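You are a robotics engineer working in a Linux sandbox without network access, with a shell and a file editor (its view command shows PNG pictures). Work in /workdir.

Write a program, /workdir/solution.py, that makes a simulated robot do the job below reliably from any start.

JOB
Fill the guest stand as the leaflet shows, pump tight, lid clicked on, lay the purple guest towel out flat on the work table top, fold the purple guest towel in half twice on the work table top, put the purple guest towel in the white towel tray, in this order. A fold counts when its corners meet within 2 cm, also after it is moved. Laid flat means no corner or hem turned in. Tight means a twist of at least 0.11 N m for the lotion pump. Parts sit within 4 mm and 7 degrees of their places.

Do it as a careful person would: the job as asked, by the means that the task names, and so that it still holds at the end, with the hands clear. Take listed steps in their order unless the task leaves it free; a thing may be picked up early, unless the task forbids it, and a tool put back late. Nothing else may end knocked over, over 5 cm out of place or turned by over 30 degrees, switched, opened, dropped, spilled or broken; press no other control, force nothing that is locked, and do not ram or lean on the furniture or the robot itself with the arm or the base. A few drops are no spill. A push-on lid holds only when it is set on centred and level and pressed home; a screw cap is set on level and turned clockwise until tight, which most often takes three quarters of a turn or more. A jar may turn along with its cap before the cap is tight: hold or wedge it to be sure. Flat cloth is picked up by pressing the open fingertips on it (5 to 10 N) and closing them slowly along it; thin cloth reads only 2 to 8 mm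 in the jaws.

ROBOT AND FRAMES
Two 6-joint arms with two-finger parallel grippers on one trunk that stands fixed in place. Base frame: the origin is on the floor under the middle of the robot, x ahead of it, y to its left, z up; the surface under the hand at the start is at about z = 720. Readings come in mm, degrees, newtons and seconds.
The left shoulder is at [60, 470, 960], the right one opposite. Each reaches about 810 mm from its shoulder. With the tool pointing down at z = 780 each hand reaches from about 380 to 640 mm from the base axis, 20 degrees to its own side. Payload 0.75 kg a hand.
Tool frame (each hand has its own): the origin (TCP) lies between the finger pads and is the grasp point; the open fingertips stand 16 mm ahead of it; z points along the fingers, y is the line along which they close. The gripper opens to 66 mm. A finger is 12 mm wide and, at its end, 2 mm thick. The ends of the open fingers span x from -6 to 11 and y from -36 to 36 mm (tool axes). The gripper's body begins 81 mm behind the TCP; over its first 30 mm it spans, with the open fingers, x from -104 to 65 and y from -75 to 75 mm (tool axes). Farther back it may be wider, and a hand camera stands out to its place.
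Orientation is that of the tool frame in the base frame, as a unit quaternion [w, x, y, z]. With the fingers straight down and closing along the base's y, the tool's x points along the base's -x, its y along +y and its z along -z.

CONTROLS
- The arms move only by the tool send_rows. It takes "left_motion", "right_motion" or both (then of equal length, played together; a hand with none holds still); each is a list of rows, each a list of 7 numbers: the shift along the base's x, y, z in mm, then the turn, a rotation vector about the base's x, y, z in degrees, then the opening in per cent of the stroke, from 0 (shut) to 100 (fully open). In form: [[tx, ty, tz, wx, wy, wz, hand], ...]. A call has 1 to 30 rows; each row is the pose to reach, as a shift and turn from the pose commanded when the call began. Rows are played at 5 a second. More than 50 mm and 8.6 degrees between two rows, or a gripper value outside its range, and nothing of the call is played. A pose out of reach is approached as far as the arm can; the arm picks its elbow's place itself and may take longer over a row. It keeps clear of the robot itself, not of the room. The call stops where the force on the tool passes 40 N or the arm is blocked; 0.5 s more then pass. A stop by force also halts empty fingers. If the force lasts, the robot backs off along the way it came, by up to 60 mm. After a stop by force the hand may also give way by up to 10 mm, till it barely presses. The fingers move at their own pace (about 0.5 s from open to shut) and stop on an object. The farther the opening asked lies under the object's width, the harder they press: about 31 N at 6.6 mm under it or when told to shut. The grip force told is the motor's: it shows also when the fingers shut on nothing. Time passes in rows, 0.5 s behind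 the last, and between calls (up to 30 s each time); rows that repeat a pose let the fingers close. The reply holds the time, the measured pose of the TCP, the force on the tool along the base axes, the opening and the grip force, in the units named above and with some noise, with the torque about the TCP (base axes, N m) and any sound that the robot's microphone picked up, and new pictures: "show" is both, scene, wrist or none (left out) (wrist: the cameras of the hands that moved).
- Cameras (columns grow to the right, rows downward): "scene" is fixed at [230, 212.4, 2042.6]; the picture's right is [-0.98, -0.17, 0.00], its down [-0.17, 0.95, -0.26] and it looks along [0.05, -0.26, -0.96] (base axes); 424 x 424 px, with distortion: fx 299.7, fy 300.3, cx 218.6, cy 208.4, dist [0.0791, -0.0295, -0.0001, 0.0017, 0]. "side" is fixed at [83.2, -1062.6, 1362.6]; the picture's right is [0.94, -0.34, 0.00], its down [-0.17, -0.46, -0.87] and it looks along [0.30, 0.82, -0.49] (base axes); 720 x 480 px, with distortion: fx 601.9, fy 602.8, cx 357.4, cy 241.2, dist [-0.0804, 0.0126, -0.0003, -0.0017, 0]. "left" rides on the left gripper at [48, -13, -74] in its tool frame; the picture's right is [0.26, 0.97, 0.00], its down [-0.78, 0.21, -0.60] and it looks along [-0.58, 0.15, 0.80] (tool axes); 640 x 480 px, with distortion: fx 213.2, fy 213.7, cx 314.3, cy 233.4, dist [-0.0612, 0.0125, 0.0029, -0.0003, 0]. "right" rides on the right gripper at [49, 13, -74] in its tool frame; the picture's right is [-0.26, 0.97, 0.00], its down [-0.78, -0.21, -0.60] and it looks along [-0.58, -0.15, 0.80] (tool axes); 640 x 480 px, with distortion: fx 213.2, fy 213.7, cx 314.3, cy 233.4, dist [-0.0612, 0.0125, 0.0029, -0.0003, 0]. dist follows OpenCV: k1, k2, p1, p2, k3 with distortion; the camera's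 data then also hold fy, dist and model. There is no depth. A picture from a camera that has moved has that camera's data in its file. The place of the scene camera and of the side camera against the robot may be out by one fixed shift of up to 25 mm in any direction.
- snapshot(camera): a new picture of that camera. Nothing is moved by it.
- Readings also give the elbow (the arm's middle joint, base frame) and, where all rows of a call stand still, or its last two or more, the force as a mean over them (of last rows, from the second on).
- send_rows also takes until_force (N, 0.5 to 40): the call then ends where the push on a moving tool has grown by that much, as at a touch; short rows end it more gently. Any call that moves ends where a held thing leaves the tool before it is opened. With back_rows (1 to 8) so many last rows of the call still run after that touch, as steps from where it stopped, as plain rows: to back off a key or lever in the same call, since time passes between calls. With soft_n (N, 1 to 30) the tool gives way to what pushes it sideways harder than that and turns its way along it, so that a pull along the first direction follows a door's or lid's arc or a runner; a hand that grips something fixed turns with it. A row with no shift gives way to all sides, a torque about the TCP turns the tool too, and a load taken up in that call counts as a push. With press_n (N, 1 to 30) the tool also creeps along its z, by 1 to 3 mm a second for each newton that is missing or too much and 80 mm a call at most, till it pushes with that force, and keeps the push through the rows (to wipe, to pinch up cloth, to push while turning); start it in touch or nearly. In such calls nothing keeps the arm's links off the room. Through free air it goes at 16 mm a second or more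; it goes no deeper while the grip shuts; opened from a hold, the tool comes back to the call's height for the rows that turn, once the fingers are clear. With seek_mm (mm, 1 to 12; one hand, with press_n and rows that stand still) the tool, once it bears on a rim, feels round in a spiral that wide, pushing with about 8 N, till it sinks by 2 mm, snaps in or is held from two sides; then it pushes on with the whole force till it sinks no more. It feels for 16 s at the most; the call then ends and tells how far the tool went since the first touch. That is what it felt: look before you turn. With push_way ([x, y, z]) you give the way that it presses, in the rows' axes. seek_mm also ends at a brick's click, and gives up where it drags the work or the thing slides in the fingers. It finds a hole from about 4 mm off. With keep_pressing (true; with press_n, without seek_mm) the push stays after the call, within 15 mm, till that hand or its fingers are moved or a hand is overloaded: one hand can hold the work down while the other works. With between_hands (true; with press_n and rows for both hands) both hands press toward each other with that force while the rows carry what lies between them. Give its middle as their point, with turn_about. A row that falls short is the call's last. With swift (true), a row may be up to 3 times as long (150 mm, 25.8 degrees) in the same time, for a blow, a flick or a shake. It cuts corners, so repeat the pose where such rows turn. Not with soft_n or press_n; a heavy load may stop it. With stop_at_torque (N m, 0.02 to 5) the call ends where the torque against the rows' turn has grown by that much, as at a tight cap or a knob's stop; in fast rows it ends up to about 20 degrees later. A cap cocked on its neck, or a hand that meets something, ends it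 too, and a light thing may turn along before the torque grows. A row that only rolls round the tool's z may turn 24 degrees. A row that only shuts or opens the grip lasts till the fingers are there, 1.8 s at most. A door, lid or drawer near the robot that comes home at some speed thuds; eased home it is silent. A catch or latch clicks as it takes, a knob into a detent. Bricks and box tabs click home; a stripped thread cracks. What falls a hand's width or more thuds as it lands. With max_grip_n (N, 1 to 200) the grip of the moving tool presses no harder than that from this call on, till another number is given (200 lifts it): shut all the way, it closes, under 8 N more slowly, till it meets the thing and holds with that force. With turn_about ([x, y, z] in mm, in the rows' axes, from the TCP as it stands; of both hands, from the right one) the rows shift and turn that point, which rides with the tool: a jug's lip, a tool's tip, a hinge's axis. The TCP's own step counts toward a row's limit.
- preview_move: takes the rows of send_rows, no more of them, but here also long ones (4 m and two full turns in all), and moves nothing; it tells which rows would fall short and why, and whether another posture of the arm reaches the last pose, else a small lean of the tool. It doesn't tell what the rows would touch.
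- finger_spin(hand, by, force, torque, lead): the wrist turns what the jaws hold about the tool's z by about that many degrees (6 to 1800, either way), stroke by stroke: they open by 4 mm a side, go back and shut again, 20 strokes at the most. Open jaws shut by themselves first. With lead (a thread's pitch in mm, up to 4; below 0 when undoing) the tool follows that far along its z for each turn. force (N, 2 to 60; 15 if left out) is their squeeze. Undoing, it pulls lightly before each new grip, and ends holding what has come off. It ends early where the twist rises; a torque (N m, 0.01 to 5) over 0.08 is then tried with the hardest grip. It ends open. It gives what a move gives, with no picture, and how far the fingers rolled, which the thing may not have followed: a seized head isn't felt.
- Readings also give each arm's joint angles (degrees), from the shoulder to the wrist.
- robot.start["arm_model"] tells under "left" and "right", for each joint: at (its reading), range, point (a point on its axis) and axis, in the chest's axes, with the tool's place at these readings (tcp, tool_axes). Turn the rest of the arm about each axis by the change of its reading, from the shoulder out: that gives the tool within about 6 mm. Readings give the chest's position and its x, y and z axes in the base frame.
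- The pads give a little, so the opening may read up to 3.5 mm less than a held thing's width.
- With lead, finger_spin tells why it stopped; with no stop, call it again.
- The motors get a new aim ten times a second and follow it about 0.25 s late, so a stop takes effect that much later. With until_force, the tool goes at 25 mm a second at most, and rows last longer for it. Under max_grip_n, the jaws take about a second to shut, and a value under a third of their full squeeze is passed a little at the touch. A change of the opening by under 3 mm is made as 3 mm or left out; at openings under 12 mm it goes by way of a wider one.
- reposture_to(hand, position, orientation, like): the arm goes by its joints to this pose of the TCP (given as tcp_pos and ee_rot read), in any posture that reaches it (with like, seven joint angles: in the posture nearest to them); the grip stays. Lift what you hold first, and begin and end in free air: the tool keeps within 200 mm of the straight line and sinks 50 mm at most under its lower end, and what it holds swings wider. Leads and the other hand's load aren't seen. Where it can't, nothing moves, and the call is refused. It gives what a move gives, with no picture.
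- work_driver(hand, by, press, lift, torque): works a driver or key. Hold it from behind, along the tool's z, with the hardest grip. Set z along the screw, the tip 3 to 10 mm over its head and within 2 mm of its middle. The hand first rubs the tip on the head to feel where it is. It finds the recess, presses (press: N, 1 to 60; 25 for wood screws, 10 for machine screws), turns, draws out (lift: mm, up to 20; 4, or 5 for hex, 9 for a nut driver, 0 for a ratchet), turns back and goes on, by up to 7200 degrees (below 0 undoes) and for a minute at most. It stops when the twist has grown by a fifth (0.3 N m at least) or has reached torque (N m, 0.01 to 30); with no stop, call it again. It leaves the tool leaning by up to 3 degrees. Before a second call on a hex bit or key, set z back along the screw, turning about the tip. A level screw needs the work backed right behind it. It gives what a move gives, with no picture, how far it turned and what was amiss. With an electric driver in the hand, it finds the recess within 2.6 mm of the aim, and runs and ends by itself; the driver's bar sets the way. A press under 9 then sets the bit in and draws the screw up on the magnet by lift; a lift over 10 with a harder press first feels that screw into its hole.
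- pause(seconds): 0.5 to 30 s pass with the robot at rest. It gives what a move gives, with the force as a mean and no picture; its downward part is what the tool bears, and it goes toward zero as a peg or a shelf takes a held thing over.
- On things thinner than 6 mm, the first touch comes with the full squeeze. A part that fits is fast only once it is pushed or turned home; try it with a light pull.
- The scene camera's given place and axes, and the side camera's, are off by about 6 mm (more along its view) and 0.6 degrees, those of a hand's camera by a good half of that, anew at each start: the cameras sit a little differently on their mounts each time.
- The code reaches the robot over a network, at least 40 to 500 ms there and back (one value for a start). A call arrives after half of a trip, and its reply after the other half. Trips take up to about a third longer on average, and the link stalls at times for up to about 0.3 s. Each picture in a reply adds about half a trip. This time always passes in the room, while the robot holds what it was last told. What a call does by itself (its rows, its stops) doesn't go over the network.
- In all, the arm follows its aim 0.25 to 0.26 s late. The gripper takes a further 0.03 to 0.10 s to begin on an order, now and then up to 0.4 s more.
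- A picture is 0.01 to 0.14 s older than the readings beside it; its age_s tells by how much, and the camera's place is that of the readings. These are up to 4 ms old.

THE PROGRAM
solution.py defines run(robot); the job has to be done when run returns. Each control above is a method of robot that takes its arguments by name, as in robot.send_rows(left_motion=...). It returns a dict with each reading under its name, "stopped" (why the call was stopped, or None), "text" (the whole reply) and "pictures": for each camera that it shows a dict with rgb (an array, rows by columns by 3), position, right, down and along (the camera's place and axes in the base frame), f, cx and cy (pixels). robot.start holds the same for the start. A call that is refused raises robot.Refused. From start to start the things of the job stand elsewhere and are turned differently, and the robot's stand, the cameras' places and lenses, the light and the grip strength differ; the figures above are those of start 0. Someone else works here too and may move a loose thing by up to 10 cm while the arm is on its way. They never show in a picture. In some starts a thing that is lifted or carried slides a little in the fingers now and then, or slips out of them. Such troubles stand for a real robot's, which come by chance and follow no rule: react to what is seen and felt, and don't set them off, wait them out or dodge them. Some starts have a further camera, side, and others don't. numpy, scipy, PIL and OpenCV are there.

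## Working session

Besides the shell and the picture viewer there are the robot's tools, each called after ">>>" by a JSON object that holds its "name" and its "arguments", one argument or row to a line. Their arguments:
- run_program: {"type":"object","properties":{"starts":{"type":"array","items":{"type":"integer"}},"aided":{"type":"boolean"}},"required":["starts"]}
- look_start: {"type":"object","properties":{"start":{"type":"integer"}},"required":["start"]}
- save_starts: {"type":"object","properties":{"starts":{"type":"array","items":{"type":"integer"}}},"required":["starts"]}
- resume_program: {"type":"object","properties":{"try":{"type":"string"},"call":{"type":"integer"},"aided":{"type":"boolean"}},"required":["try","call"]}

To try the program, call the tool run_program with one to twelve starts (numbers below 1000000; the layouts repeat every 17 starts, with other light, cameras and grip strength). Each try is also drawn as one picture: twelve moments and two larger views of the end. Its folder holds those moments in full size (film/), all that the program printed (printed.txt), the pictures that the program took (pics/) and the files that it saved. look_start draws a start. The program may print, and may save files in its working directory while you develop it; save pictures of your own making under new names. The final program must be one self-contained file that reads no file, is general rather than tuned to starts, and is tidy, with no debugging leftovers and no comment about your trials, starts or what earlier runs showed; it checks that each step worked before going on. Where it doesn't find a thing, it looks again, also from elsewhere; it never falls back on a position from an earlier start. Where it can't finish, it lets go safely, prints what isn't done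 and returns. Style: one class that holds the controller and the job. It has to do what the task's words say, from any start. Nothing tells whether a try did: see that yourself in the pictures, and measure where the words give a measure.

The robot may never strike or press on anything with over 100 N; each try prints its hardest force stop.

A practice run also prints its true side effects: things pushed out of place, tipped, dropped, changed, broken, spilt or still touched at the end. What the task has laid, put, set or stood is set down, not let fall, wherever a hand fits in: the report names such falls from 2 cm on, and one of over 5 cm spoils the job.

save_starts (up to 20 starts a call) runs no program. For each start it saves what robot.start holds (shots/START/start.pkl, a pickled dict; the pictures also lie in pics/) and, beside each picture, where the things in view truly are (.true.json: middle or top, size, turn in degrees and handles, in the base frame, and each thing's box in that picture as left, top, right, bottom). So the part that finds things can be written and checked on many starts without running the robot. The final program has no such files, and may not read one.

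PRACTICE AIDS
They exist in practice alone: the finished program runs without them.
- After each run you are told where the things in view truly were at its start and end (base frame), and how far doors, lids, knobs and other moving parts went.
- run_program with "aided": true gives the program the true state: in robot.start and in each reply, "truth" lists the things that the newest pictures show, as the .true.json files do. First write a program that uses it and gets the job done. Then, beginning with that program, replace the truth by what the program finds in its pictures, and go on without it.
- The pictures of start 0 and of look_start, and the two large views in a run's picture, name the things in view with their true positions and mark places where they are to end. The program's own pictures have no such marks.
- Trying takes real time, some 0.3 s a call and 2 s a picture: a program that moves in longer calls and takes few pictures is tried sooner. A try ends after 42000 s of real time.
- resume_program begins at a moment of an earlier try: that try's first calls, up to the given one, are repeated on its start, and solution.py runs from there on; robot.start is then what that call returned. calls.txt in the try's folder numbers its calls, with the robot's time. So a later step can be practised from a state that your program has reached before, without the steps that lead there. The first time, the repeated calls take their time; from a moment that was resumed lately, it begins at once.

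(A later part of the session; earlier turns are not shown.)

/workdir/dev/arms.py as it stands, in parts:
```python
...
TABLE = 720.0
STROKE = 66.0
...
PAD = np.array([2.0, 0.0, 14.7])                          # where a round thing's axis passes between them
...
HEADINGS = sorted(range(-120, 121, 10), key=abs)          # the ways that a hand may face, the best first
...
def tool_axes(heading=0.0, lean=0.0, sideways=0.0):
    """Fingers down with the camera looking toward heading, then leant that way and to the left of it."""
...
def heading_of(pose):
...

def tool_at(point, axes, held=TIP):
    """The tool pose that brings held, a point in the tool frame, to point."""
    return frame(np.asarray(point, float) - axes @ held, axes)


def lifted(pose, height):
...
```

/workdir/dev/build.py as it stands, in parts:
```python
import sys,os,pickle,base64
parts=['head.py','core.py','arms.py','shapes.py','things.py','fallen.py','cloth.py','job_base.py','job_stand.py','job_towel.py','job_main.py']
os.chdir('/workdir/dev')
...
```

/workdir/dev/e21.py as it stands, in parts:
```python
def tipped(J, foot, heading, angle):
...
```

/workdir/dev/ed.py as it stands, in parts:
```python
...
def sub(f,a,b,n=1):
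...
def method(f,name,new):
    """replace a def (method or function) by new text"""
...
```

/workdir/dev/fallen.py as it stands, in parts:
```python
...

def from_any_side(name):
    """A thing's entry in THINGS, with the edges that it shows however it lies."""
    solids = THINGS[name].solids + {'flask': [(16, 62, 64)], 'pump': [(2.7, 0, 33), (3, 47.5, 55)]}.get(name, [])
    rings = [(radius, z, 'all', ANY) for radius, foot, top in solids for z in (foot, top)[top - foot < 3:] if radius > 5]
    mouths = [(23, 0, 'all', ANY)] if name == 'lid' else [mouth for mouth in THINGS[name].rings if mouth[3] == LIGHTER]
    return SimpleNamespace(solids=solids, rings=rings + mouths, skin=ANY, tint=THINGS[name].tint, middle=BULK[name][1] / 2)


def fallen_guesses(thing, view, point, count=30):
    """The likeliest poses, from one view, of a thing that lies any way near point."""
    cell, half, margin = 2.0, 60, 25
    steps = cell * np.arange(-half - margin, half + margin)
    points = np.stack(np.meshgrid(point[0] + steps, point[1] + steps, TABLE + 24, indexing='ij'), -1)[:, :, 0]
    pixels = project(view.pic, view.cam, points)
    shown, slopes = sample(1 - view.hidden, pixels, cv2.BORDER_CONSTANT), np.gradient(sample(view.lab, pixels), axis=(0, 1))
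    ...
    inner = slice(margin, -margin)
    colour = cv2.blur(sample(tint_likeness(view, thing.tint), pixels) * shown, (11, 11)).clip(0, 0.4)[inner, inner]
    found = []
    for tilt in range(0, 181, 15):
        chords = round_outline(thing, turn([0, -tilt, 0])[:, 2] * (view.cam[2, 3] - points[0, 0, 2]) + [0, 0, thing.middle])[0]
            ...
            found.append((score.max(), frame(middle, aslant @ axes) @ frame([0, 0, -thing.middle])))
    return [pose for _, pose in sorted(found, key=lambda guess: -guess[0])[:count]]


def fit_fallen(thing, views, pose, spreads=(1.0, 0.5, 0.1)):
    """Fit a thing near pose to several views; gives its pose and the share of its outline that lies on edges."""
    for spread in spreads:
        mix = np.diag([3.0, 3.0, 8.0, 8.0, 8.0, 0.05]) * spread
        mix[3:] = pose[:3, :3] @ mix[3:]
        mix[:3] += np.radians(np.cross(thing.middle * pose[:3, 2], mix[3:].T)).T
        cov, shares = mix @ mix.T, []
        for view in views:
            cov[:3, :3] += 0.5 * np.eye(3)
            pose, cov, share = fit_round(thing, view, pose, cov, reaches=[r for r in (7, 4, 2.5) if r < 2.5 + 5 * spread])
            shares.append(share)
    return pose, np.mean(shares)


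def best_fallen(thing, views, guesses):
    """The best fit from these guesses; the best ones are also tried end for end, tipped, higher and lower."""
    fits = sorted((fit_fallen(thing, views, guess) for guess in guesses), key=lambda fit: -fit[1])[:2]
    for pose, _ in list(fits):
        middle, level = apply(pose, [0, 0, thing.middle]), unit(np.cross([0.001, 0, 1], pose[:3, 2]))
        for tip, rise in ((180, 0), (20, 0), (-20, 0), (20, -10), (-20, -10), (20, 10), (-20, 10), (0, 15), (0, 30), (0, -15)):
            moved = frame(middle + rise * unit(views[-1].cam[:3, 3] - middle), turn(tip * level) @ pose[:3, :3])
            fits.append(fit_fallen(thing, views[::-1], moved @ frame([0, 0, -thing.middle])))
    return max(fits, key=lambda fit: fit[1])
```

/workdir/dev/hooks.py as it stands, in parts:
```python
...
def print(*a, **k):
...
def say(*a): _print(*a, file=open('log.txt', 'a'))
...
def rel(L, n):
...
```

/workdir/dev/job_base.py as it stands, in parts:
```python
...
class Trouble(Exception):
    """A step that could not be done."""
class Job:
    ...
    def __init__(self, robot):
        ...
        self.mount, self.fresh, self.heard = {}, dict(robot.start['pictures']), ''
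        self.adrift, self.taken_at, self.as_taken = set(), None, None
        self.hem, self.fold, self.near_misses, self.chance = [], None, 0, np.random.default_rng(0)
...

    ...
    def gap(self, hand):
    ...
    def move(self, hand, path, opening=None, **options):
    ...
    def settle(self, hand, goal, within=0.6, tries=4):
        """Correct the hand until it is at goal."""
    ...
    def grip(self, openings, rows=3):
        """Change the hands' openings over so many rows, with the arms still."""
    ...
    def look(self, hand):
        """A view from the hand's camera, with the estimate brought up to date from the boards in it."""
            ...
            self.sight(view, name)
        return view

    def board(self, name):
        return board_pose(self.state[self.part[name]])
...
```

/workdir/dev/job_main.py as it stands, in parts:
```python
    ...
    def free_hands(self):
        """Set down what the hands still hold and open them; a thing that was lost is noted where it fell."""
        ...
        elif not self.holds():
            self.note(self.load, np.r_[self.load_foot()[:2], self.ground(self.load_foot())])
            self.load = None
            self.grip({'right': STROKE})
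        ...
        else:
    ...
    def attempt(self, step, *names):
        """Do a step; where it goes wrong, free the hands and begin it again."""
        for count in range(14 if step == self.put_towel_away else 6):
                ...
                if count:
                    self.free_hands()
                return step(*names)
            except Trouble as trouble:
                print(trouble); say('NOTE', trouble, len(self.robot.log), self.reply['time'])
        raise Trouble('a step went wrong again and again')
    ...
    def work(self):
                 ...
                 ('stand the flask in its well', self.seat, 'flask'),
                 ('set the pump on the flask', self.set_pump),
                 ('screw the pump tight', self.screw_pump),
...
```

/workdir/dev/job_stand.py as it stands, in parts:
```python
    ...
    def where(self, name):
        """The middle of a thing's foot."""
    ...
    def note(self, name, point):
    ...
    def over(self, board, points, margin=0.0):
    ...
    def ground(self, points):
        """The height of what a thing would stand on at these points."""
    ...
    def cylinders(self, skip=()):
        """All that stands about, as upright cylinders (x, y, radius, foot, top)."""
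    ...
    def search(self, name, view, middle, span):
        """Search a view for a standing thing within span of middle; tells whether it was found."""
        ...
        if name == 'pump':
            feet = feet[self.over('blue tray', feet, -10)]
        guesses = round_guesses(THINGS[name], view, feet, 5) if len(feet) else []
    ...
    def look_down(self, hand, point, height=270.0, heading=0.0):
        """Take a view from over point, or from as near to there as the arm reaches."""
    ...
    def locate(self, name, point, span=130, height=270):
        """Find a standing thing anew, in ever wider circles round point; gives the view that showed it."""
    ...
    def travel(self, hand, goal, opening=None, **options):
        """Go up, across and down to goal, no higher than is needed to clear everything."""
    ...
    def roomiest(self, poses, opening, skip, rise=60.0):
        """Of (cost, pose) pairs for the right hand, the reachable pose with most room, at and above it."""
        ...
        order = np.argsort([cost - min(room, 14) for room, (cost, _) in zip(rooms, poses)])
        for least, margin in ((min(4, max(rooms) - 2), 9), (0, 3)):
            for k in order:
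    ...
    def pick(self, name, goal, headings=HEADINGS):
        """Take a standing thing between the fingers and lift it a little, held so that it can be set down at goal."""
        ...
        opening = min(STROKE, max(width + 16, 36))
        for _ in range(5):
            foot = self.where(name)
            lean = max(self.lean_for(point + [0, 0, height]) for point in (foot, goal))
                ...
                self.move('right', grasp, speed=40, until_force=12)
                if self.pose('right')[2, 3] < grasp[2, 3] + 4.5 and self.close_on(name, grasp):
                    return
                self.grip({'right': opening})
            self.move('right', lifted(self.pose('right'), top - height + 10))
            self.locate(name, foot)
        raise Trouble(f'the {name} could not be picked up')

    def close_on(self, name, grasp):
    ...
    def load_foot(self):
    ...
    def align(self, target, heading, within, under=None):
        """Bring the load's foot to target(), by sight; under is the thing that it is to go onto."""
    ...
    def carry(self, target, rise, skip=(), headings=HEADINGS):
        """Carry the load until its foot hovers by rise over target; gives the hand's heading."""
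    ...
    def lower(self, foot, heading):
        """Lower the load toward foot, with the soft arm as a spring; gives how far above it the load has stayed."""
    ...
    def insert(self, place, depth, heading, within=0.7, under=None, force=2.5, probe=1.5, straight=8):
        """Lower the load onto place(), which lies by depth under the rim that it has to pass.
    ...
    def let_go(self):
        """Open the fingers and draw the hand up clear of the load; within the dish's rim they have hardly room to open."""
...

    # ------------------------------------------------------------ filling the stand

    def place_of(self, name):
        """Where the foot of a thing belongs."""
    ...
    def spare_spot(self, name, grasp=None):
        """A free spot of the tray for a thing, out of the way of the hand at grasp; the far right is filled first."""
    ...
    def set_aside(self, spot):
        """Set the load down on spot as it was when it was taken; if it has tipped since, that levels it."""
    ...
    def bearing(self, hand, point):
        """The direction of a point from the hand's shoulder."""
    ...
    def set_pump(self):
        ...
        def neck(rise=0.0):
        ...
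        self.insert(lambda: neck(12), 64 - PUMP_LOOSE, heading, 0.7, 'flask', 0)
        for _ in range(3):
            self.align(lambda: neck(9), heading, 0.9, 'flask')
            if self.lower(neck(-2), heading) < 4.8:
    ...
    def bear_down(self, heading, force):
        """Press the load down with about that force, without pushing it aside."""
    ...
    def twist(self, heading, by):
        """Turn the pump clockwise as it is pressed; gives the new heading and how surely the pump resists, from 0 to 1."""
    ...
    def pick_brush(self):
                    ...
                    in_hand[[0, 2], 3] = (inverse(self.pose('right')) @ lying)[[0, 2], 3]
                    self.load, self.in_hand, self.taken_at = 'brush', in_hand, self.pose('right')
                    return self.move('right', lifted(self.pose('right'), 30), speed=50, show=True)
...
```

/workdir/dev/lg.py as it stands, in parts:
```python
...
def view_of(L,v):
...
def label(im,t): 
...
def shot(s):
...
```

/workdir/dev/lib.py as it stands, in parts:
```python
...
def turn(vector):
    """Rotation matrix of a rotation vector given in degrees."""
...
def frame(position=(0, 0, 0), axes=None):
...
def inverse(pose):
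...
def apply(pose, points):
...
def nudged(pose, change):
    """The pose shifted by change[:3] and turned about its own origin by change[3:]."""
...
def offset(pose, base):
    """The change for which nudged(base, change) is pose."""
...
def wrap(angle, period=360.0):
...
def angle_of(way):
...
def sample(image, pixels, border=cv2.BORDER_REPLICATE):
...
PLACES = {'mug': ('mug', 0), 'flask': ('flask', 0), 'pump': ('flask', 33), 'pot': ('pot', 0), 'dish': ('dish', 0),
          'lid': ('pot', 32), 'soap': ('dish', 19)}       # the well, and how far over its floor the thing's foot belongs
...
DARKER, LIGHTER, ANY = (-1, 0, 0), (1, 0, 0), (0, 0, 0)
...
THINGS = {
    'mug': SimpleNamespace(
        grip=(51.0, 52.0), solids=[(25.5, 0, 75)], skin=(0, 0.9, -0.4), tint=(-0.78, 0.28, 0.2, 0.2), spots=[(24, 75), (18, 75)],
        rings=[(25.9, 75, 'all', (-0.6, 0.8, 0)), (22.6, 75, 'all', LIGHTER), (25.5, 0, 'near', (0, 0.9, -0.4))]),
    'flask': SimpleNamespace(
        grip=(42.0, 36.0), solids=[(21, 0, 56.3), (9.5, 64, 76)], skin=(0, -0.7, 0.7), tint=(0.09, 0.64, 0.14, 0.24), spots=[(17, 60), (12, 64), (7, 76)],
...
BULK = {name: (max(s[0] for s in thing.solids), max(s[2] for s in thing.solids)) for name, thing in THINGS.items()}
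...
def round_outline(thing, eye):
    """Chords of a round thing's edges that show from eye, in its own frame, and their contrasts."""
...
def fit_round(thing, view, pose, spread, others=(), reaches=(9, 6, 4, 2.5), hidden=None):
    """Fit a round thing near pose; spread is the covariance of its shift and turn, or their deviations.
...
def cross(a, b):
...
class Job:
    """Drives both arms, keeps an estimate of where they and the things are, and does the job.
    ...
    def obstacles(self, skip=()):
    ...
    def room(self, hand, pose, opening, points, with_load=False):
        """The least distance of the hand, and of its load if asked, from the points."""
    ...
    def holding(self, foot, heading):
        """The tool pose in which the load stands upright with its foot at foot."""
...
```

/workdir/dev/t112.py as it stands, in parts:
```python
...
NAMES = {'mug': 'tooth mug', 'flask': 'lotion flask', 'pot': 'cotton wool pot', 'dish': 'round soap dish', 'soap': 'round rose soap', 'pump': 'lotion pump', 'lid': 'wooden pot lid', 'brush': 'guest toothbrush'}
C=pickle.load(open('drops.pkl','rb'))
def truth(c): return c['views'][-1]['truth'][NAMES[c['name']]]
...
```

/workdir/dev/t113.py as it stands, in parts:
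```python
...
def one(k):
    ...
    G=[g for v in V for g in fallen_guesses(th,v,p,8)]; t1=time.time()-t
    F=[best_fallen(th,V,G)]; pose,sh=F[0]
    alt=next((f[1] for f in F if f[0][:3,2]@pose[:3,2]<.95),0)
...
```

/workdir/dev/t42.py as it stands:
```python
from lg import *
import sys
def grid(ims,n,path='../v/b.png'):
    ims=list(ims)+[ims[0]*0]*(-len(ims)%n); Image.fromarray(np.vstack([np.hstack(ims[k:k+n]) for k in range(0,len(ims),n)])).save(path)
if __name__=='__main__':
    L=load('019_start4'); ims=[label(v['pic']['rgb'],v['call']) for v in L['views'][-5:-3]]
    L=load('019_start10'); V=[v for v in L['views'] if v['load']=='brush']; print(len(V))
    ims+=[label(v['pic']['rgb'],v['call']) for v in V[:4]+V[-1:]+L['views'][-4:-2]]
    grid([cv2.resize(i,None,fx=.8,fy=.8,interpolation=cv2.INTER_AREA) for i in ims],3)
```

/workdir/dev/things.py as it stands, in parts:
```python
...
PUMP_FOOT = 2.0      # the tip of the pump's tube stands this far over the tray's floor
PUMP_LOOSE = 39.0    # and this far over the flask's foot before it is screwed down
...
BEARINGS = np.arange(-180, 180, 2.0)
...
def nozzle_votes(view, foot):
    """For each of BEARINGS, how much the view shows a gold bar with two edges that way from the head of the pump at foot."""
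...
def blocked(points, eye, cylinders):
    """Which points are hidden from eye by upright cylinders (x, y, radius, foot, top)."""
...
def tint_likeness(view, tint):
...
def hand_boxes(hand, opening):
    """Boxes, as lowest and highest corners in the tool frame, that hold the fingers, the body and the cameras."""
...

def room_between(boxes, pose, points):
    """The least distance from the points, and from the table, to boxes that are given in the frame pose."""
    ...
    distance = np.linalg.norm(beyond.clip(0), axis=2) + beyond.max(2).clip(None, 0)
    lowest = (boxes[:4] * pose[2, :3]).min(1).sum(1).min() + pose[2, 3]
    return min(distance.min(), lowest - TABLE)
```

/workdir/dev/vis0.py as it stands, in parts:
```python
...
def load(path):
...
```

```bash
cd /workdir/dev && python - <<'E'
s=open('fallen.py').read()
s=s[:s.index('def fit_fallen')]+'''def fit_fallen(thing, views, pose, spreads=(1.0, 0.5, 0.1)):
    """Fit a thing near pose to several views; gives a score, its pose and the share of its outline that lies on edges."""
    for spread in spreads:
        mix = np.diag([3.0, 3.0, 8.0, 8.0, 8.0, 0.05]) * spread
        mix[3:] = pose[:3, :3] @ mix[3:]
        mix[:3] += np.radians(np.cross(thing.middle * pose[:3, 2], mix[3:].T)).T
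        cov, shares = mix @ mix.T, []
        for view in views:
            cov[:3, :3] += 0.5 * np.eye(3)
            pose, cov, share = fit_round(thing, view, pose, cov, reaches=[r for r in (7, 4, 2.5) if r < 2.5 + 5 * spread])
            shares.append(share)
    lengths = [len(round_outline(thing, apply(inverse(pose), view.cam[:3, 3]))[0]) for view in views]
    return np.dot(np.subtract(shares, 0.4), np.sqrt(lengths)), pose, np.mean(shares)


def best_fallen(thing, views, guesses, chance):
    """The best fit from these guesses; the better ones are also tried end for end, shifted and tipped."""
    fits = [fit_fallen(thing, views, guess) for guess in guesses]
    for count in (3, 2, 1):
        for _, pose, _ in sorted(fits, key=lambda fit: -fit[0])[:count]:
            for change in [np.r_[0, 0, 0, 180 * pose[:3, 0]], *chance.normal(0, [4, 4, 10, 14, 14, 14], (12, 6))]:
                middle = frame([0, 0, thing.middle])
                fits.append(fit_fallen(thing, list(chance.permutation(views)), nudged(pose @ middle, change) @ inverse(middle)))
    return max(fits, key=lambda fit: fit[0])[1:]
'''
open('fallen.py','w').write(s)
s=open('t113.py').read()
s=s.replace("best_fallen(th,V,G)","best_fallen(th,V,G,np.random.default_rng(k))").replace("p,8)","p,12)")
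open('t113.py','w').write(s)
E
python build.py; OMP_NUM_THREADS=1 python t113.py | cut -c1-80
```

```text
26 dish true 45 got 47 share 0.78 alt 0.00 off [-7.  6. -0.] t 1.3 6.5
31 dish true 56 got 56 share 0.70 alt 0.00 off [ 4.  3. -1.] t 1.3 6.4
43 dish true 39 got 38 share 0.90 alt 0.00 off [-6. -1. -2.] t 1.3 6.5
49 dish true 38 got 39 share 0.89 alt 0.00 off [-2. -5. -1.] t 1.3 6.7
63 dish true 37 got 37 share 0.85 alt 0.00 off [-1. -3. -1.] t 1.4 6.7
77 dish true 47 got 48 share 0.82 alt 0.00 off [ 3. -2. -0.] t 1.2 6.3
1 flask true 32 got 149 share 0.72 alt 0.00 off [-11.   2. -16.] t 1.2 6.2
8 flask true 90 got 90 share 0.77 alt 0.00 off [-4. -6. -0.] t 1.3 6.7
16 flask true 91 got 91 share 0.76 alt 0.00 off [ 3. -2. -0.] t 1.2 6.6
23 flask true 91 got 92 share 0.69 alt 0.00 off [-15.  11.  -1.] t 1.3 6.8
29 flask true 90 got 90 share 0.74 alt 0.00 off [ 6.  2. -1.] t 1.2 6.7
34 flask true 82 got 80 share 0.70 alt 0.00 off [ 9.  3. -2.] t 1.2 6.6
40 flask true 91 got 90 share 0.76 alt 0.00 off [-14.   3.  -0.] t 1.2 6.7
46 flask true 91 got 91 share 0.79 alt 0.00 off [  7. -11.  -1.] t 1.2 6.6
52 flask true 89 got 89 share 0.78 alt 0.00 off [-0.  3. -1.] t 1.3 6.7
60 flask true 90 got 89 share 0.79 alt 0.00 off [-1. -3. -1.] t 1.2 6.6
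66 flask true 119 got 117 share 0.83 alt 0.00 off [7. 2. 1.] t 1.2 6.2
74 flask true 90 got 91 share 0.76 alt 0.00 off [14. -7. -1.] t 1.2 6.6
3 lid true 12 got 11 share 0.93 alt 0.00 off [1. 1. 0.] t 1.1 5.8
10 lid true 148 got 148 share 0.91 alt 0.00 off [-8. -6.  1.] t 1.1 6.0
18 lid true 131 got 132 share 0.91 alt 0.00 off [ 5. -4.  0.] t 1.0 5.8
54 lid true 14 got 14 share 0.94 alt 0.00 off [-1.  4.  0.] t 1.0 5.6
68 lid true 141 got 142 share 0.96 alt 0.00 off [11.  2.  1.] t 1.1 5.9
25 pot true 90 got 111 share 0.47 alt 0.00 off [-14.  16.  -4.] t 0.9 5.0
42 pot true 90 got 90 share 0.80 alt 0.00 off [-15.   7.  -0.] t 0.9 5.2
56 pot true 90 got 90 share 0.88 alt 0.00 off [-1.  3.  0.] t 0.9 5.2
62 pot true 90 got 89 share 0.84 alt 0.00 off [-0. -2. -0.] t 0.9 5.0
76 pot true 90 got 90 share 0.88 alt 0.00 off [ 14. -13.  -0.] t 0.9 5.3
79 pot true 29 got 28 share 0.99 alt 0.00 off [-4. -1. -1.] t 0.9 5.3
2 pump true 84 got 72 share 0.60 alt 0.00 off [-2.  4. -5.] t 1.0 5.7
53 pump true 80 got 81 share 0.81 alt 0.00 off [-1.  6. -8.] t 1.0 6.0
14 soap true 180 got 2 share 0.93 alt 0.00 off [-2. -1. -1.] t 0.7 4.4
```

```bash
cd /workdir/dev && python - <<'E'
from ed import *
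sub('fallen.py',"rings=rings + mouths, skin=ANY, tint=THINGS[name].tint, middle=BULK[name][1] / 2)","rings=rings + 3 * mouths, skin=ANY, tint=THINGS[name].tint, middle=np.mean(solids[0][1:]))")
sub('fallen.py',"2.0, 60, 25","2.0, 60, 26")
E
python build.py; OMP_NUM_THREADS=1 python t113.py | cut -c1-70 | grep -v "^.. dish\|^.. lid"; python - <<'E'
from t112 import *
for k in (25,2,1):
    print([ (v['truth'][NAMES[C[k]['name']]]['centre'],v['truth'][NAMES[C[k]['name']]]['tilt']) for v in C[k]['views']])
E
```

```text
1 flask true 32 got 31 share 0.71 alt 0.00 off [-6.  3. -9.] t 1.4 7.1
8 flask true 90 got 90 share 0.76 alt 0.00 off [-7.  4. -0.] t 1.3 6.9
16 flask true 91 got 91 share 0.75 alt 0.00 off [3. 8. 0.] t 1.3 6.7
23 flask true 91 got 90 share 0.67 alt 0.00 off [-20.  18.  -1.] t 1.3
29 flask true 90 got 90 share 0.74 alt 0.00 off [-3.  6. -1.] t 1.4 7.
34 flask true 82 got 80 share 0.68 alt 0.00 off [-1.  4. -3.] t 1.3 6.
40 flask true 91 got 91 share 0.76 alt 0.00 off [-19.  12.  -0.] t 1.3
46 flask true 91 got 90 share 0.79 alt 0.00 off [ 1. -4. -1.] t 1.3 7.
52 flask true 89 got 89 share 0.79 alt 0.00 off [-10.   5.  -1.] t 1.4
60 flask true 90 got 89 share 0.79 alt 0.00 off [-9.  2. -1.] t 1.3 6.
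66 flask true 119 got 117 share 0.82 alt 0.00 off [2. 9. 5.] t 1.3 6.5
74 flask true 90 got 91 share 0.76 alt 0.00 off [ 5. -3. -1.] t 1.3 6.
3 lid true 12 got 11 share 0.93 alt 0.00 off [ 2.  1. -6.] t 1.3 6.4
25 pot true 90 got 91 share 0.62 alt 0.00 off [-14.  14.   0.] t 1.2 5
42 pot true 90 got 88 share 0.82 alt 0.00 off [-15.   7.  -0.] t 1.2 6
56 pot true 90 got 88 share 0.84 alt 0.00 off [-2.  3.  0.] t 1.2 6.4
62 pot true 90 got 91 share 0.84 alt 0.00 off [-1. -3. -0.] t 1.2 6.0
76 pot true 90 got 88 share 0.86 alt 0.00 off [ 14. -13.  -1.] t 1.2 6
79 pot true 29 got 28 share 0.98 alt 0.00 off [-4. -1. -1.] t 1.2 6.7
2 pump true 84 got 87 share 0.77 alt 0.00 off [-7.  4.  2.] t 1.0 6.2
53 pump true 80 got 81 share 0.79 alt 0.00 off [ 6. 10. -5.] t 1.0 6.4
14 soap true 180 got 178 share 0.93 alt 0.00 off [-2. -1. -0.] t 0.7 4
[([235.0, -571.0, 748.0], 90), ([235.0, -571.0, 748.0], 90), ([235.0, -571.0, 748.0], 90), ([235.0, -571.0, 748.0], 90)]
[([370.0, -446.0, 735.0], 84), ([370.0, -446.0, 735.0], 84), ([370.0, -446.0, 735.0], 84), ([370.0, -446.0, 735.0], 84)]
[([434.0, -344.0, 766.0], 32), ([434.0, -344.0, 766.0], 32), ([434.0, -344.0, 766.0], 32), ([434.0, -344.0, 766.0], 32)]
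```

```bash
cd /workdir/dev && cat t111.py | head -20; grep -n "def view_of" -A8 t42.py; UP=1 OMP_NUM_THREADS=1 python t113.py | awk '{print $1,$2,$6,$8}' | paste - - - - - -; python - <<'E'
from t112 import *
print([int(np.linalg.norm((apply(c['views'][0]['boards'][c['views'][0]['stands'][c['name']][0]],c['views'][0]['stands'][c['name']][1])-truth(c)['centre'])[:2])) for c in C])
print([(k,truth(c)['centre'],truth(c)['tilt']) for k,c in enumerate(C) if c['name']=='brush'])
E
```

```text
# collect dropped-thing cases into one pickle
from t42 import *
import glob,pickle,re
cases=[]
for d in sorted(glob.glob('../runs/062_*')):
    L=load(d[8:])
    for l in open(d+'/log.txt'):
        if l.startswith('FELL'):
            w=l.split(); n,a,b=w[1],int(w[2]),int(w[3])
            V=[v for v in L['views'] if a<v['call']<=b]
            cases.append(dict(run=d[8:],name=n,views=V,table=L['table'],mount=L['mount']))
for run,n,calls in (('061_start111','pot',(181,200)),):
    L=load(run); V=[v for v in L['views'] if calls[0]<v['call']<=calls[1]][:4]; cases.append(dict(run=run,name=n,views=V,table=L['table'],mount=L['mount']))
pickle.dump(cases,open('drops.pkl','wb')); print(len(cases))
5 dish 1 0.95	13 dish 1 0.99	20 dish 2 0.90	37 dish 0 0.99	57 dish 1 0.84	71 dish 0 0.93
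24 lid 1 0.94	35 lid 0 0.97	41 lid 0 0.97	47 lid 0 0.96	61 lid 2 0.95	75 lid 1 0.96
0 mug 1 0.96	7 mug 1 0.95	15 mug 1 0.85	22 mug 0 0.88	28 mug 1 0.95	33 mug 1 0.96
39 mug 1 0.97	45 mug 1 0.87	51 mug 1 0.90	59 mug 1 0.96	65 mug 1 0.90	73 mug 1 0.91
4 pot 0 0.99	12 pot 0 0.98	19 pot 0 0.92	30 pot 0 0.98	36 pot 0 0.99	70 pot 1 0.89
9 pump 0 0.89	17 pump 2 0.85	67 pump 1 0.83	6 soap 172 0.92	21 soap 176 0.95	27 soap 6 0.92
32 soap 179 0.89	38 soap 7 0.92	44 soap 172 0.90	50 soap 176 0.95	58 soap 178 0.96	64 soap 1 0.93
72 soap 174 0.79	78 soap 177 0.92				
[38, 10, 34, 25, 4, 35, 3, 41, 23, 13, 79, 50, 26, 7, 104, 38, 31, 19, 26, 25, 34, 20, 22, 101, 44, 117, 41, 38, 36, 114, 21, 52, 56, 43, 126, 22, 19, 28, 45, 22, 118, 30, 53, 42, 38, 31, 120, 39, 55, 49, 19, 28, 73, 24, 47, 75, 79, 40, 8, 31, 109, 27, 38, 51, 51, 38, 61, 47, 40, 54, 41, 42, 44, 46, 113, 14, 31, 49, 52, 37]
[(11, [372.0, -406.0, 730.0], 90), (48, [286.0, -371.0, 732.0], 90), (55, [238.0, -452.0, 732.0], 90), (69, [365.0, -439.0, 730.0], 90)]
```

```bash
cd /workdir/dev && cp -r /workdir/dev /tmp/dev_ctx17 2>/dev/null; cat > p.py <<'E'
from ed import *
sub('fallen.py','''def fallen_guesses(thing, view, point, count=30):
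    """The likeliest poses, from one view, of a thing that lies any way near point."""
    cell, half, margin = 2.0, 60, 26''','''def fallen_guesses(thing, view, point, others):
    """The likeliest poses, from one view, of a thing that lies any way near point, between the cylinders others."""
    cell, half, margin = 2.0, 75, 26''')
sub('fallen.py','''    colour = cv2.blur(sample(tint_likeness(view, thing.tint), pixels) * shown, (11, 11)).clip(0, 0.4)[inner, inner]
''','''    colour = cv2.blur(sample(tint_likeness(view, thing.tint), pixels) * shown, (11, 11)).clip(0, 0.4)
    colour = (colour - 0.3 * blocked(points.reshape(-1, 3) - [0, 0, 10], view.cam[:3, 3], others).reshape(shown.shape))[inner, inner]
''')
sub('fallen.py',"-guess[0])[:count]]","-guess[0])[:16]]")
sub('fallen.py','''def from_any_side(name):''','''RIGHTS_ITSELF = {'mug': 15, 'flask': 18, 'pot': 25, 'dish': 25, 'soap': 40, 'lid': 60, 'pump': 0}    # from this tilt, when let go


def from_any_side(name):''')
sub('things.py','''    lowest = (boxes[:4] * pose[2, :3]).min(1).sum(1).min() + pose[2, 3]
    return min(distance.min(), lowest - TABLE)''','''    return min(distance.min(), lowest_of(boxes[:4], pose) - TABLE)''')
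sub('things.py','''def room_between(''','''def lowest_of(boxes, pose):
    return (boxes * pose[2, :3]).min(1).sum(1).min() + pose[2, 3]


def room_between(''')
sub('job_stand.py','''    # ------------------------------------------------------------ filling the stand
''','''    # ------------------------------------------------------------ standing up what has fallen

    def find_fallen(self, name, point):
        """The pose of a thing that lies any way near point; the things that it may have pushed are found anew too."""
        thing, others = from_any_side(name), self.cylinders([name, 'holder'])

        def best(views, middle, *guesses):
            return best_fallen(thing, views, sum((fallen_guesses(thing, view, middle, others) for view in views), [*guesses]), self.chance)

        for middle in point[:2] + np.array([(0, 0), (-40, -170), (0, 200), (160, 0), (-160, 0)]):
            views = [self.look_down('right', middle + [-40, side], 260, -side) for side in (-30, 30)]
            for other in PLACES:
                if other != name and other in self.stands and self.stands[other][0] == 'blue tray':
                    self.search(other, views[1], self.where(other), 45)
            pose, share = best(views, middle)
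            say('  fallen', name, round(share, 2), pose[:3, 3], tilt_of(pose), rel(self.robot, name))
            if share > 0.4:
                middle, heading = apply(pose, [0, 0, thing.middle]), wrap(angle_of(pose[:2, 2]) + 90, 180)
                views = [self.look_down('right', middle + turn([0, 0, heading]) @ [-70, side, 0], 220, heading) for side in (-110, 110, 0)]
                pose, share = best(views, middle, pose)
                say('  fallen', name, round(share, 2), pose[:3, 3], tilt_of(pose), len(self.robot.log))
                if share > 0.55:
                    return pose
        raise Trouble(f'the {name} was not found')

    def righting_grasp(self, name, pose, opening):
        """A slanting grip on a fallen thing that leaves the hand room both here and where it is stood up.

        Also gives the thing's pose in the hand, less the tilt that it is left to overcome by itself."""
        thing, choices = from_any_side(name), []
        radius, boxes = thing.solids[0][0], hand_boxes('right', opening)
        for slant in range(-95, 105, 5):
            left = slant - np.clip(slant, -35, 60 if name == 'pump' else 40)
            held = PAD - [0, 0, 1 + radius / 4 * abs(np.sin(np.radians(slant)))]
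            standing = tool_at([0, 0, turn([0, -abs(left), 0])[2] @ [radius, 0, thing.middle]], tool_axes(0, slant - left), held)
            for roll in range(0, 360 * (abs(left) <= RIGHTS_ITSELF[name]), 10):
                grasp = pose @ tool_at([0, 0, thing.middle], tool_axes(roll, slant), held)
                floor = self.ground(apply(grasp, [[0, -opening / 2, 16], [0, opening / 2, 16]])).max()
                if lowest_of(boxes[:4], grasp) > TABLE + 26 and lowest_of(boxes, grasp) > floor:
                    cost = abs(left) / 4 + ((slant - left) ** 2 + (180 - tilt_of(grasp)) ** 2) / 600 + 20 * abs(grasp[2, 1])
                    choices.append((cost, grasp, inverse(standing)))
        best = self.roomiest([choice[:2] for choice in choices], opening, [name])
        return next(choice[1:] for choice in choices if choice[1] is best)

    def take_fallen(self, name, pose):
        """Take up a fallen thing; tells whether it is held."""
        thing = from_any_side(name)
        width, middle = 2 * thing.solids[0][0], [0, 0, thing.middle]
        opening, back = min(STROKE, width + 16), frame([0, 0, -15 - np.hypot(BULK[name][1] - thing.middle, width / 2)])
        grasp, in_hand = self.righting_grasp(name, pose, opening)
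        self.travel('right', lifted(grasp @ back, 10), opening, speed=100, show=True)
        seen, _, share = fit_round(thing, self.look('right'), pose, [3, 3, 1.5, 1, 1, 1])
        say('  righting', 180 - tilt_of(grasp), 180 - tilt_of(in_hand), heading_of(grasp), round(share, 2), apply(seen, middle) - apply(pose, middle), len(self.robot.log))
        if share < 0.35:
            return False
        grasp = frame(apply(seen, middle) - apply(pose, middle)) @ grasp
        self.settle('right', grasp @ back, 1.5)
        self.move('right', grasp, speed=40, until_force=15)
        if np.linalg.norm(offset(grasp, self.pose('right'))[:3]) < 7 and self.close_on(grasp, width):
            self.take_load(name, in_hand)
        else:
            self.grip({'right': opening})
            self.move('right', self.pose('right') @ back, speed=60)
        self.move('right', lifted(self.pose('right'), 50), speed=50)
        return self.load == name

    def stand_up(self, name, point):
        """Find a thing that has gone astray near point and, unless it stands, stand it on the tray; the pump is hung into the flask."""
        for _ in range(5):
            pose = self.find_fallen(name, point)
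            point = apply(pose, [0, 0, from_any_side(name).middle])
            self.note(name, np.r_[point[:2], self.ground(point) + PUMP_FOOT * (name == 'pump')])
            if abs(wrap(tilt_of(pose), 180)) < 12 if name == 'soap' else tilt_of(pose) < 6:
                return self.note(name, np.r_[point[:2], point[2] - from_any_side(name).middle])
            if self.take_fallen(name, pose):
                if name == 'pump':
                    self.hang_pump(HEADINGS)
                    return self.let_go()
                self.set_aside(self.spare_spot(name))
                point = self.where(name)
        raise Trouble(f'the {name} could not be stood up')

    # ------------------------------------------------------------ filling the stand
''')
method('job_stand.py','close_on','''    def close_on(self, grasp, width):
        """Close the fingers at grasp; tells whether they have met something that wide."""
        self.settle('right', grasp, 1.5, 2)
        self.grip({'right': max(0.0, width - 20)}, 6)
        return abs(self.gap('right') + 1.5 - width) < 4

    def take_load(self, name, in_hand):
        self.load, self.in_hand, self.as_taken, self.taken_at = name, in_hand, in_hand, self.pose('right')
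''')
sub('job_stand.py','''self.close_on(name, grasp):
                    return
''','''self.close_on(grasp, width):
                    in_hand = inverse(self.pose('right')) @ frame(self.where(name))
                    in_hand[1, 3] *= 0.3
                    return self.take_load(name, in_hand)
''')
sub('job_stand.py','''        for _ in range(5):
            foot = self.where(name)''','''        for _ in range(3):
            foot = self.where(name)''')
sub('job_stand.py','''        raise Trouble(f'the {name} could not be picked up')''','''        self.astray[name] = self.where(name)
        raise Trouble(f'the {name} could not be picked up')''')
sub('job_stand.py','''                return view
        raise Trouble''','''                return view
        self.astray[name] = point
        raise Trouble''')
sub('job_stand.py',"self.load, self.in_hand, self.taken_at = 'brush', in_hand, self.pose('right')","self.take_load('brush', in_hand)")
sub('job_stand.py',"for least, margin in ((min(4, max(rooms) - 2), 9), (0, 3)):","for least, margin in ((min(4, max(rooms, default=0) - 2), 9), (0, 3)):")
method('job_stand.py','set_pump','''    def neck(self, rise=0.0):
        """Where the pump's foot is as it hangs loose in the flask."""
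        return self.where('flask') + [0, 0, PUMP_LOOSE + rise]

    def hang_pump(self, headings):
        """Lower the pump into the flask until its collar rests on the neck; gives the hand's heading."""
        heading = self.carry(self.neck(), 50, ['flask'], headings)
        self.insert(lambda: self.neck(12), 64 - PUMP_LOOSE, heading, 0.7, 'flask', 0)
        for _ in range(3):
            self.align(lambda: self.neck(9), heading, 0.9, 'flask')
            if self.lower(self.neck(-2), heading) < 4.8:
                break
        return heading

    def set_pump(self):
        """Take the pump from where it hangs, set it on the flask and start its thread."""
        view = self.locate('pump', self.where('pump'), 110, 205 + self.where('pump')[2] - TABLE)
        if self.stands['pump'][0] == 'blue tray':
            self.note('holder', self.where('pump') - [0, 0, PUMP_FOOT])
        nozzle = wrap(BEARINGS[nozzle_votes(view, self.where('pump')).argmax()], 180)
        self.pick('pump', self.place_of('pump'), [nozzle + side for side in (30, 15, 0, -20)])
        self.move('right', lifted(self.pose('right'), 56), speed=40)
        heading = self.hang_pump([self.bearing('right', self.neck()) + 155])
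        self.bear_down(heading, 6)
        self.twist(heading, 310)
        self.in_hand = inverse(self.pose('right')) @ frame(self.neck(-2.0))
        self.let_go()
''')
sub('job_stand.py',"            feet = feet[self.over('blue tray', feet, -10)]","            feet = np.vstack([feet[self.over('blue tray', feet, -10)], self.place_of('flask') + [0, 0, PUMP_LOOSE]])")
sub('arms.py','''def tool_at(''','''def tilt_of(pose):
    return np.degrees(np.arccos(np.clip(pose[2, 2], -1, 1)))


def tool_at(''')
sub('job_base.py',"self.adrift, self.taken_at, self.as_taken = set(), None, None","self.adrift, self.astray, self.taken_at, self.as_taken = set(), {}, None, None")
sub('job_main.py','''            self.note(self.load, np.r_[self.load_foot()[:2], self.ground(self.load_foot())])
''','''            if self.load != 'brush':
                self.astray[self.load] = self.load_foot()
''')
sub('job_main.py','''                    self.free_hands()
                return''','''                    self.free_hands()
                while self.astray:
                    self.stand_up(*self.astray.popitem())
                return''')
sub('job_main.py','"""Do a step; where it goes wrong, free the hands and begin it again."""','"""Do a step; where it goes wrong, free the hands, stand up what has fallen and begin it again."""')
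E
PYTHONPATH=. python p.py && python build.py && cat dry.py | head -50; cat t42.py
```

```text
"""kinematic dry run of the stand steps: python dry.py starts..."""
from lg import *
import lib,sys,time,os; VERB=os.environ.get('V','').split()
lib.say=lambda *a:None; lib.rel=lambda *a:''; lib.extra=lambda r:''; lib.TRAIL[:]=0; lib.TRAIL_SPREAD[:]=0
lib.fit_round=lambda thing,view,pose,spread,*a,**k:(pose,np.eye(6),1.0); lib.tint_share=lambda *a:1
np.set_printoptions(suppress=True,precision=0,linewidth=200)
class Mock:
    class Refused(Exception): pass
    def __init__(s,start):
        s.start=start; s.r=dict(start); s.arm={h:arm_of(start,h) for h in HANDS}; s.q={h:s.arm[h]['at'] for h in HANDS}; s.log=[]; s.trace=[]; s.width=0; s.turned=0; s.t=0
    def reply(s,stopped=None,text=''):
        r=dict(s.r); r['stopped']=stopped; r['text']=text; r['pictures']={}; s.log.append(1); r['time']=s.t
        for h in HANDS:
            T=arm_pose(s.arm[h],s.q[h])[0]; x,y,z,w=Rotation.from_matrix(T[:3,:3]).as_quat(); r[h+'_tcp_pos']=list(T[:3,3]); r[h+'_ee_rot']=[w,x,y,z]; r[h+'_joint angles']=list(np.insert(s.q[h],2,0))
        return r
    def pause(s,**k): return s.reply()
    def send_rows(s,**k):
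        J=s.J
        for h in HANDS:
            m=k.get(h+'_motion')
            if m is None: continue
            assert 1<=len(m)<=30 and all(0<=a[6]<=100 for a in m); T0=arm_pose(s.arm[h],s.q[h])[0]; last=T0
            for a in m:
                T=nudged(T0,np.array(a[:6])); d=offset(T,last); assert np.linalg.norm(d[:3])<=50 and np.linalg.norm(d[3:])<=8.6,d; last=T
                s.q[h],room=arm_joints(s.arm[h],T,s.q[h])
                if h=='right': s.trace.append([*s.q[h],room,J.room(h,T,max(a[6]*.66,s.width if J.load else 0),J.obstacles(s.skip)),np.degrees(np.arccos(-T[2,2].clip(-1,1))),*T[:3,3],heading_of(T)])
            s.r[h+'_opening']=max(m[-1][6]*.66,s.width)
        s.t+=len(k.get('left_motion') or k['right_motion'])/5+.8
        return s.reply(*(('sank','heard: snap') if 'seek_mm' in k else ()))
def dry(st,shift={},stop=None):
    J0,T=shot(st); m=Mock(J0.robot.start); J=m.J=J0; J.robot=m
    for b in ('stand','blue tray'):
        t=T[NAMES[b]]; J.state[J.part[b]]=np.add([*t['centre'][:2],t['yaw']+90],shift.get(b,0)); J.known.add(b)
    for n in ('mug','flask','pump','pot','dish','lid','soap'):
        t=T[NAMES[n]]; J.note(n,np.array([*t['centre'][:2],t['foot_top_z'][0]])+shift.get(n,0))
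    J.note('socket', apply(J.board('stand'), SOCKET * [1, 1, 0])); J.note('holder', J.where('pump') - [0, 0, PUMP_FOOT])
    t=T[NAMES['brush']]; lying=frame([*t['centre'][:2],740],turn([0,0,t['yaw']-90])@turn([0,90,0]))@frame([0,0,-77])
    J.look=lambda h:SimpleNamespace(covered=None); J.find_brush=lambda:(J.look_down('right',J.board('blue tray')[:3,3],220) and lying,np.eye(6))
    def search(n,v,p,s): J.note(n,p); return True
    J.search=search; lib.nozzle_votes=lambda *a:1.0*(np.abs(BEARINGS-176)<3); B=iter([-60,-90,-90]); lib.fit_brush_head=lambda *a:(np.zeros(2),next(B),1)
    lower=J.lower
    def low(foot,heading,*a): return lower(foot,heading,*a)
    J.bear_down=lambda *a,**k:None
    def screw():
        mid=J.bearing('right',J.where('flask')); h=J.take_head(mid+158)[0]; J.twist(h,h-mid+158); J.let_go()
    out=[]; pick,pb=J.pick,J.brush_grasp
    def pk(n,*a): m.width=THINGS[n].grip[0]-1.5; m.skip=m.skip+[n]; return pick(n,*a)
    def bg(*a): m.width=10.5; return pb(*a)
    J.pick,J.brush_grasp=pk,bg
    for nm,w,skip,f,*a in (('mug',49.5,['mug'],J.seat,'mug'),('flask',40.5,['flask'],J.seat,'flask'),('pump',25,['pump','holder','flask'],J.set_pump),('screw',15.5,['pump','flask'],screw),('park',11.5,['lid'],J.park,'lid'),('brush',10.5,['brush'],J.stand_brush),('brist',5,['brush'],J.face_bristles),('pot',44.5,['pot'],J.seat,'pot'),('dish',56.5,['dish'],J.seat,'dish'),('lid',11.5,['lid','pot'],J.close_pot),('soap',41.5,['soap','dish'],J.lay_soap)):
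from lg import *
import sys
def grid(ims,n,path='../v/b.png'):
    ims=list(ims)+[ims[0]*0]*(-len(ims)%n); Image.fromarray(np.vstack([np.hstack(ims[k:k+n]) for k in range(0,len(ims),n)])).save(path)
if __name__=='__main__':
    L=load('019_start4'); ims=[label(v['pic']['rgb'],v['call']) for v in L['views'][-5:-3]]
    L=load('019_start10'); V=[v for v in L['views'] if v['load']=='brush']; print(len(V))
    ims+=[label(v['pic']['rgb'],v['call']) for v in V[:4]+V[-1:]+L['views'][-4:-2]]
    grid([cv2.resize(i,None,fx=.8,fy=.8,interpolation=cv2.INTER_AREA) for i in ims],3)
```

```bash
cd /workdir/dev && cat > t114.py <<'E'
from t112 import *
import time,os,lib
from multiprocessing import Pool
cv2.setNumThreads(1); lib.say=lambda *a:None
def job(c):
    L=load(c['run']); J=Job(SimpleNamespace(start=L['start'])); v=c['views'][0]; J.state=L['state'].copy(); J.stands=dict(v['stands']); J.known={'stand','blue tray'}; return J
def fit(k):
    c=C[k]; J=job(c); V=[view_of(c,v) for v in c['views']]; th=from_any_side(c['name']); p=J.where(c['name'])
    return best_fallen(th,V,[g for v in V for g in fallen_guesses(th,v,p,J.cylinders([c['name'],'holder']))],np.random.default_rng(0))
def one(k):
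    c=C[k]; n=c['name']; J=job(c); pose,sh=F[k]; th=from_any_side(n); o=min(66,2*th.solids[0][0]+16); t=time.time()
    s='%d %s %d/%.0f %.2f '%(k,n,truth(c)['tilt'],tilt_of(pose),sh)
    try:
        g,ih=J.righting_grasp(n,pose,o); sl=np.degrees(np.arccos(-g[:3,2]@pose[:3,2]))
        s+='lean %.0f slant %.0f roll %.0f room %.0f | '%(180-tilt_of(g),sl,np.degrees(np.arcsin(g[2,1])),J.room('right',g,o,J.obstacles([n])))
        J.take_load(n,ih); spot=J.spare_spot(n) if n!='pump' else J.place_of('flask')+[0,0,39]
        b=J.roomiest([(abs(h)/30,J.holding(spot,h)) for h in HEADINGS],o,['flask'],41)
        s+='set lean %.0f heading %.0f room %.0f'%((180-tilt_of(b))*-np.sign(b[2,0]),heading_of(b),J.room('right',b,o,J.obstacles()))
    except Trouble as e: s+=str(e)
    return s+' %.1fs'%(time.time()-t)
if __name__=='__main__':
    ks=[k for k,c in sorted(enumerate(C),key=lambda x:x[1]['name']) if truth(c)['tilt']>3 and c['name'] not in('brush','soap')]
    if not os.path.exists('fits.pkl'):
        with Pool(2) as P: pickle.dump(dict(zip(ks,P.map(fit,ks))),open('fits.pkl','wb'))
    F=pickle.load(open('fits.pkl','rb'))
    with Pool(2) as P: print('\n'.join(P.map(one,ks)))
E
OMP_NUM_THREADS=1 python t114.py
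```

```text
26 dish 45/43 0.83 lean 8 slant 35 roll -1 room 11 | set lean -35 heading 20 room -2 1.1s
31 dish 56/56 0.77 lean 31 slant 25 roll -7 room 13 | set lean -25 heading 50 room 6 1.0s
43 dish 39/38 0.94 lean 14 slant 25 roll 2 room 14 | set lean -25 heading 40 room 7 1.2s
49 dish 38/37 0.87 lean 17 slant 20 roll -3 room 15 | set lean -20 heading 20 room 7 1.2s
63 dish 37/36 0.90 lean 17 slant 20 roll 2 room 16 | set lean -20 heading 20 room -7 1.2s
77 dish 47/46 0.84 lean 36 slant 10 roll -2 room 16 | set lean 10 heading -0 room -9 1.0s
1 flask 32/31 0.71 lean 11 slant 20 roll -0 room 12 | set lean 20 heading -120 room 7 0.9s
8 flask 90/90 0.77 there is no room for the hand 0.1s
16 flask 91/91 0.76 there is no room for the hand 0.1s
23 flask 91/92 0.68 there is no room for the hand 0.1s
29 flask 90/90 0.73 there is no room for the hand 0.1s
34 flask 82/80 0.67 there is no room for the hand 0.2s
40 flask 91/91 0.77 there is no room for the hand 0.1s
46 flask 91/91 0.79 there is no room for the hand 0.1s
52 flask 89/89 0.78 lean 35 slant 55 roll 12 room 1 | set lean 40 heading -120 room 11 0.3s
60 flask 90/90 0.77 there is no room for the hand 0.1s
66 flask 119/117 0.82 there is no room for the hand 0.1s
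74 flask 90/91 0.75 there is no room for the hand 0.1s
3 lid 12/11 0.93 lean 7 slant 5 roll -6 room 11 | set lean -5 heading 60 room 18 1.1s
10 lid 148/148 0.94 there is no room for the hand 0.1s
18 lid 131/132 0.87 there is no room for the hand 0.1s
54 lid 14/114 0.59 there is no room for the hand 0.2s
68 lid 141/141 0.93 there is no room for the hand 0.1s
25 pot 90/92 0.61 there is no room for the hand 0.2s
42 pot 90/90 0.80 lean 32 slant 60 roll 12 room 0 | set lean -35 heading 80 room 17 0.3s
56 pot 90/90 0.86 lean 36 slant 60 roll 20 room 3 | there is no room for the hand 0.3s
62 pot 90/91 0.86 lean 36 slant 55 roll 7 room 22 | set lean -35 heading 90 room 16 0.3s
76 pot 90/90 0.86 lean 36 slant 55 roll 11 room 2 | set lean 40 heading -70 room 9 0.3s
79 pot 29/28 0.98 lean 3 slant 25 roll 0 room 15 | set lean 25 heading 80 room 14 2.2s
2 pump 84/82 0.75 there is no room for the hand 0.1s
53 pump 80/81 0.81 there is no room for the hand 0.1s
```

```bash
cd /workdir/dev && python - <<'E'
from t42 import *
import json,glob
ims=[]
for s in range(17):
    J,T=shot(s); print(s,[T[n]['centre'][:2]+[T[n]['yaw']] for n in ('toiletries tray','guest stand','purple guest towel') if n in T], [ (n,t['centre'],t.get('size')) for n,t in T.items() if 'table' in n or 'leaf' in n])
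    im=J.robot.start['pictures']['right']['rgb']; ims.append(label(cv2.resize(im,None,fx=.5,fy=.5,interpolation=cv2.INTER_AREA),s))
grid(ims,5); print(J.arm['right'])
E
```

```text
Traceback (most recent call last):
  File "<stdin>", line 5, in <module>
KeyError: 'yaw'
```

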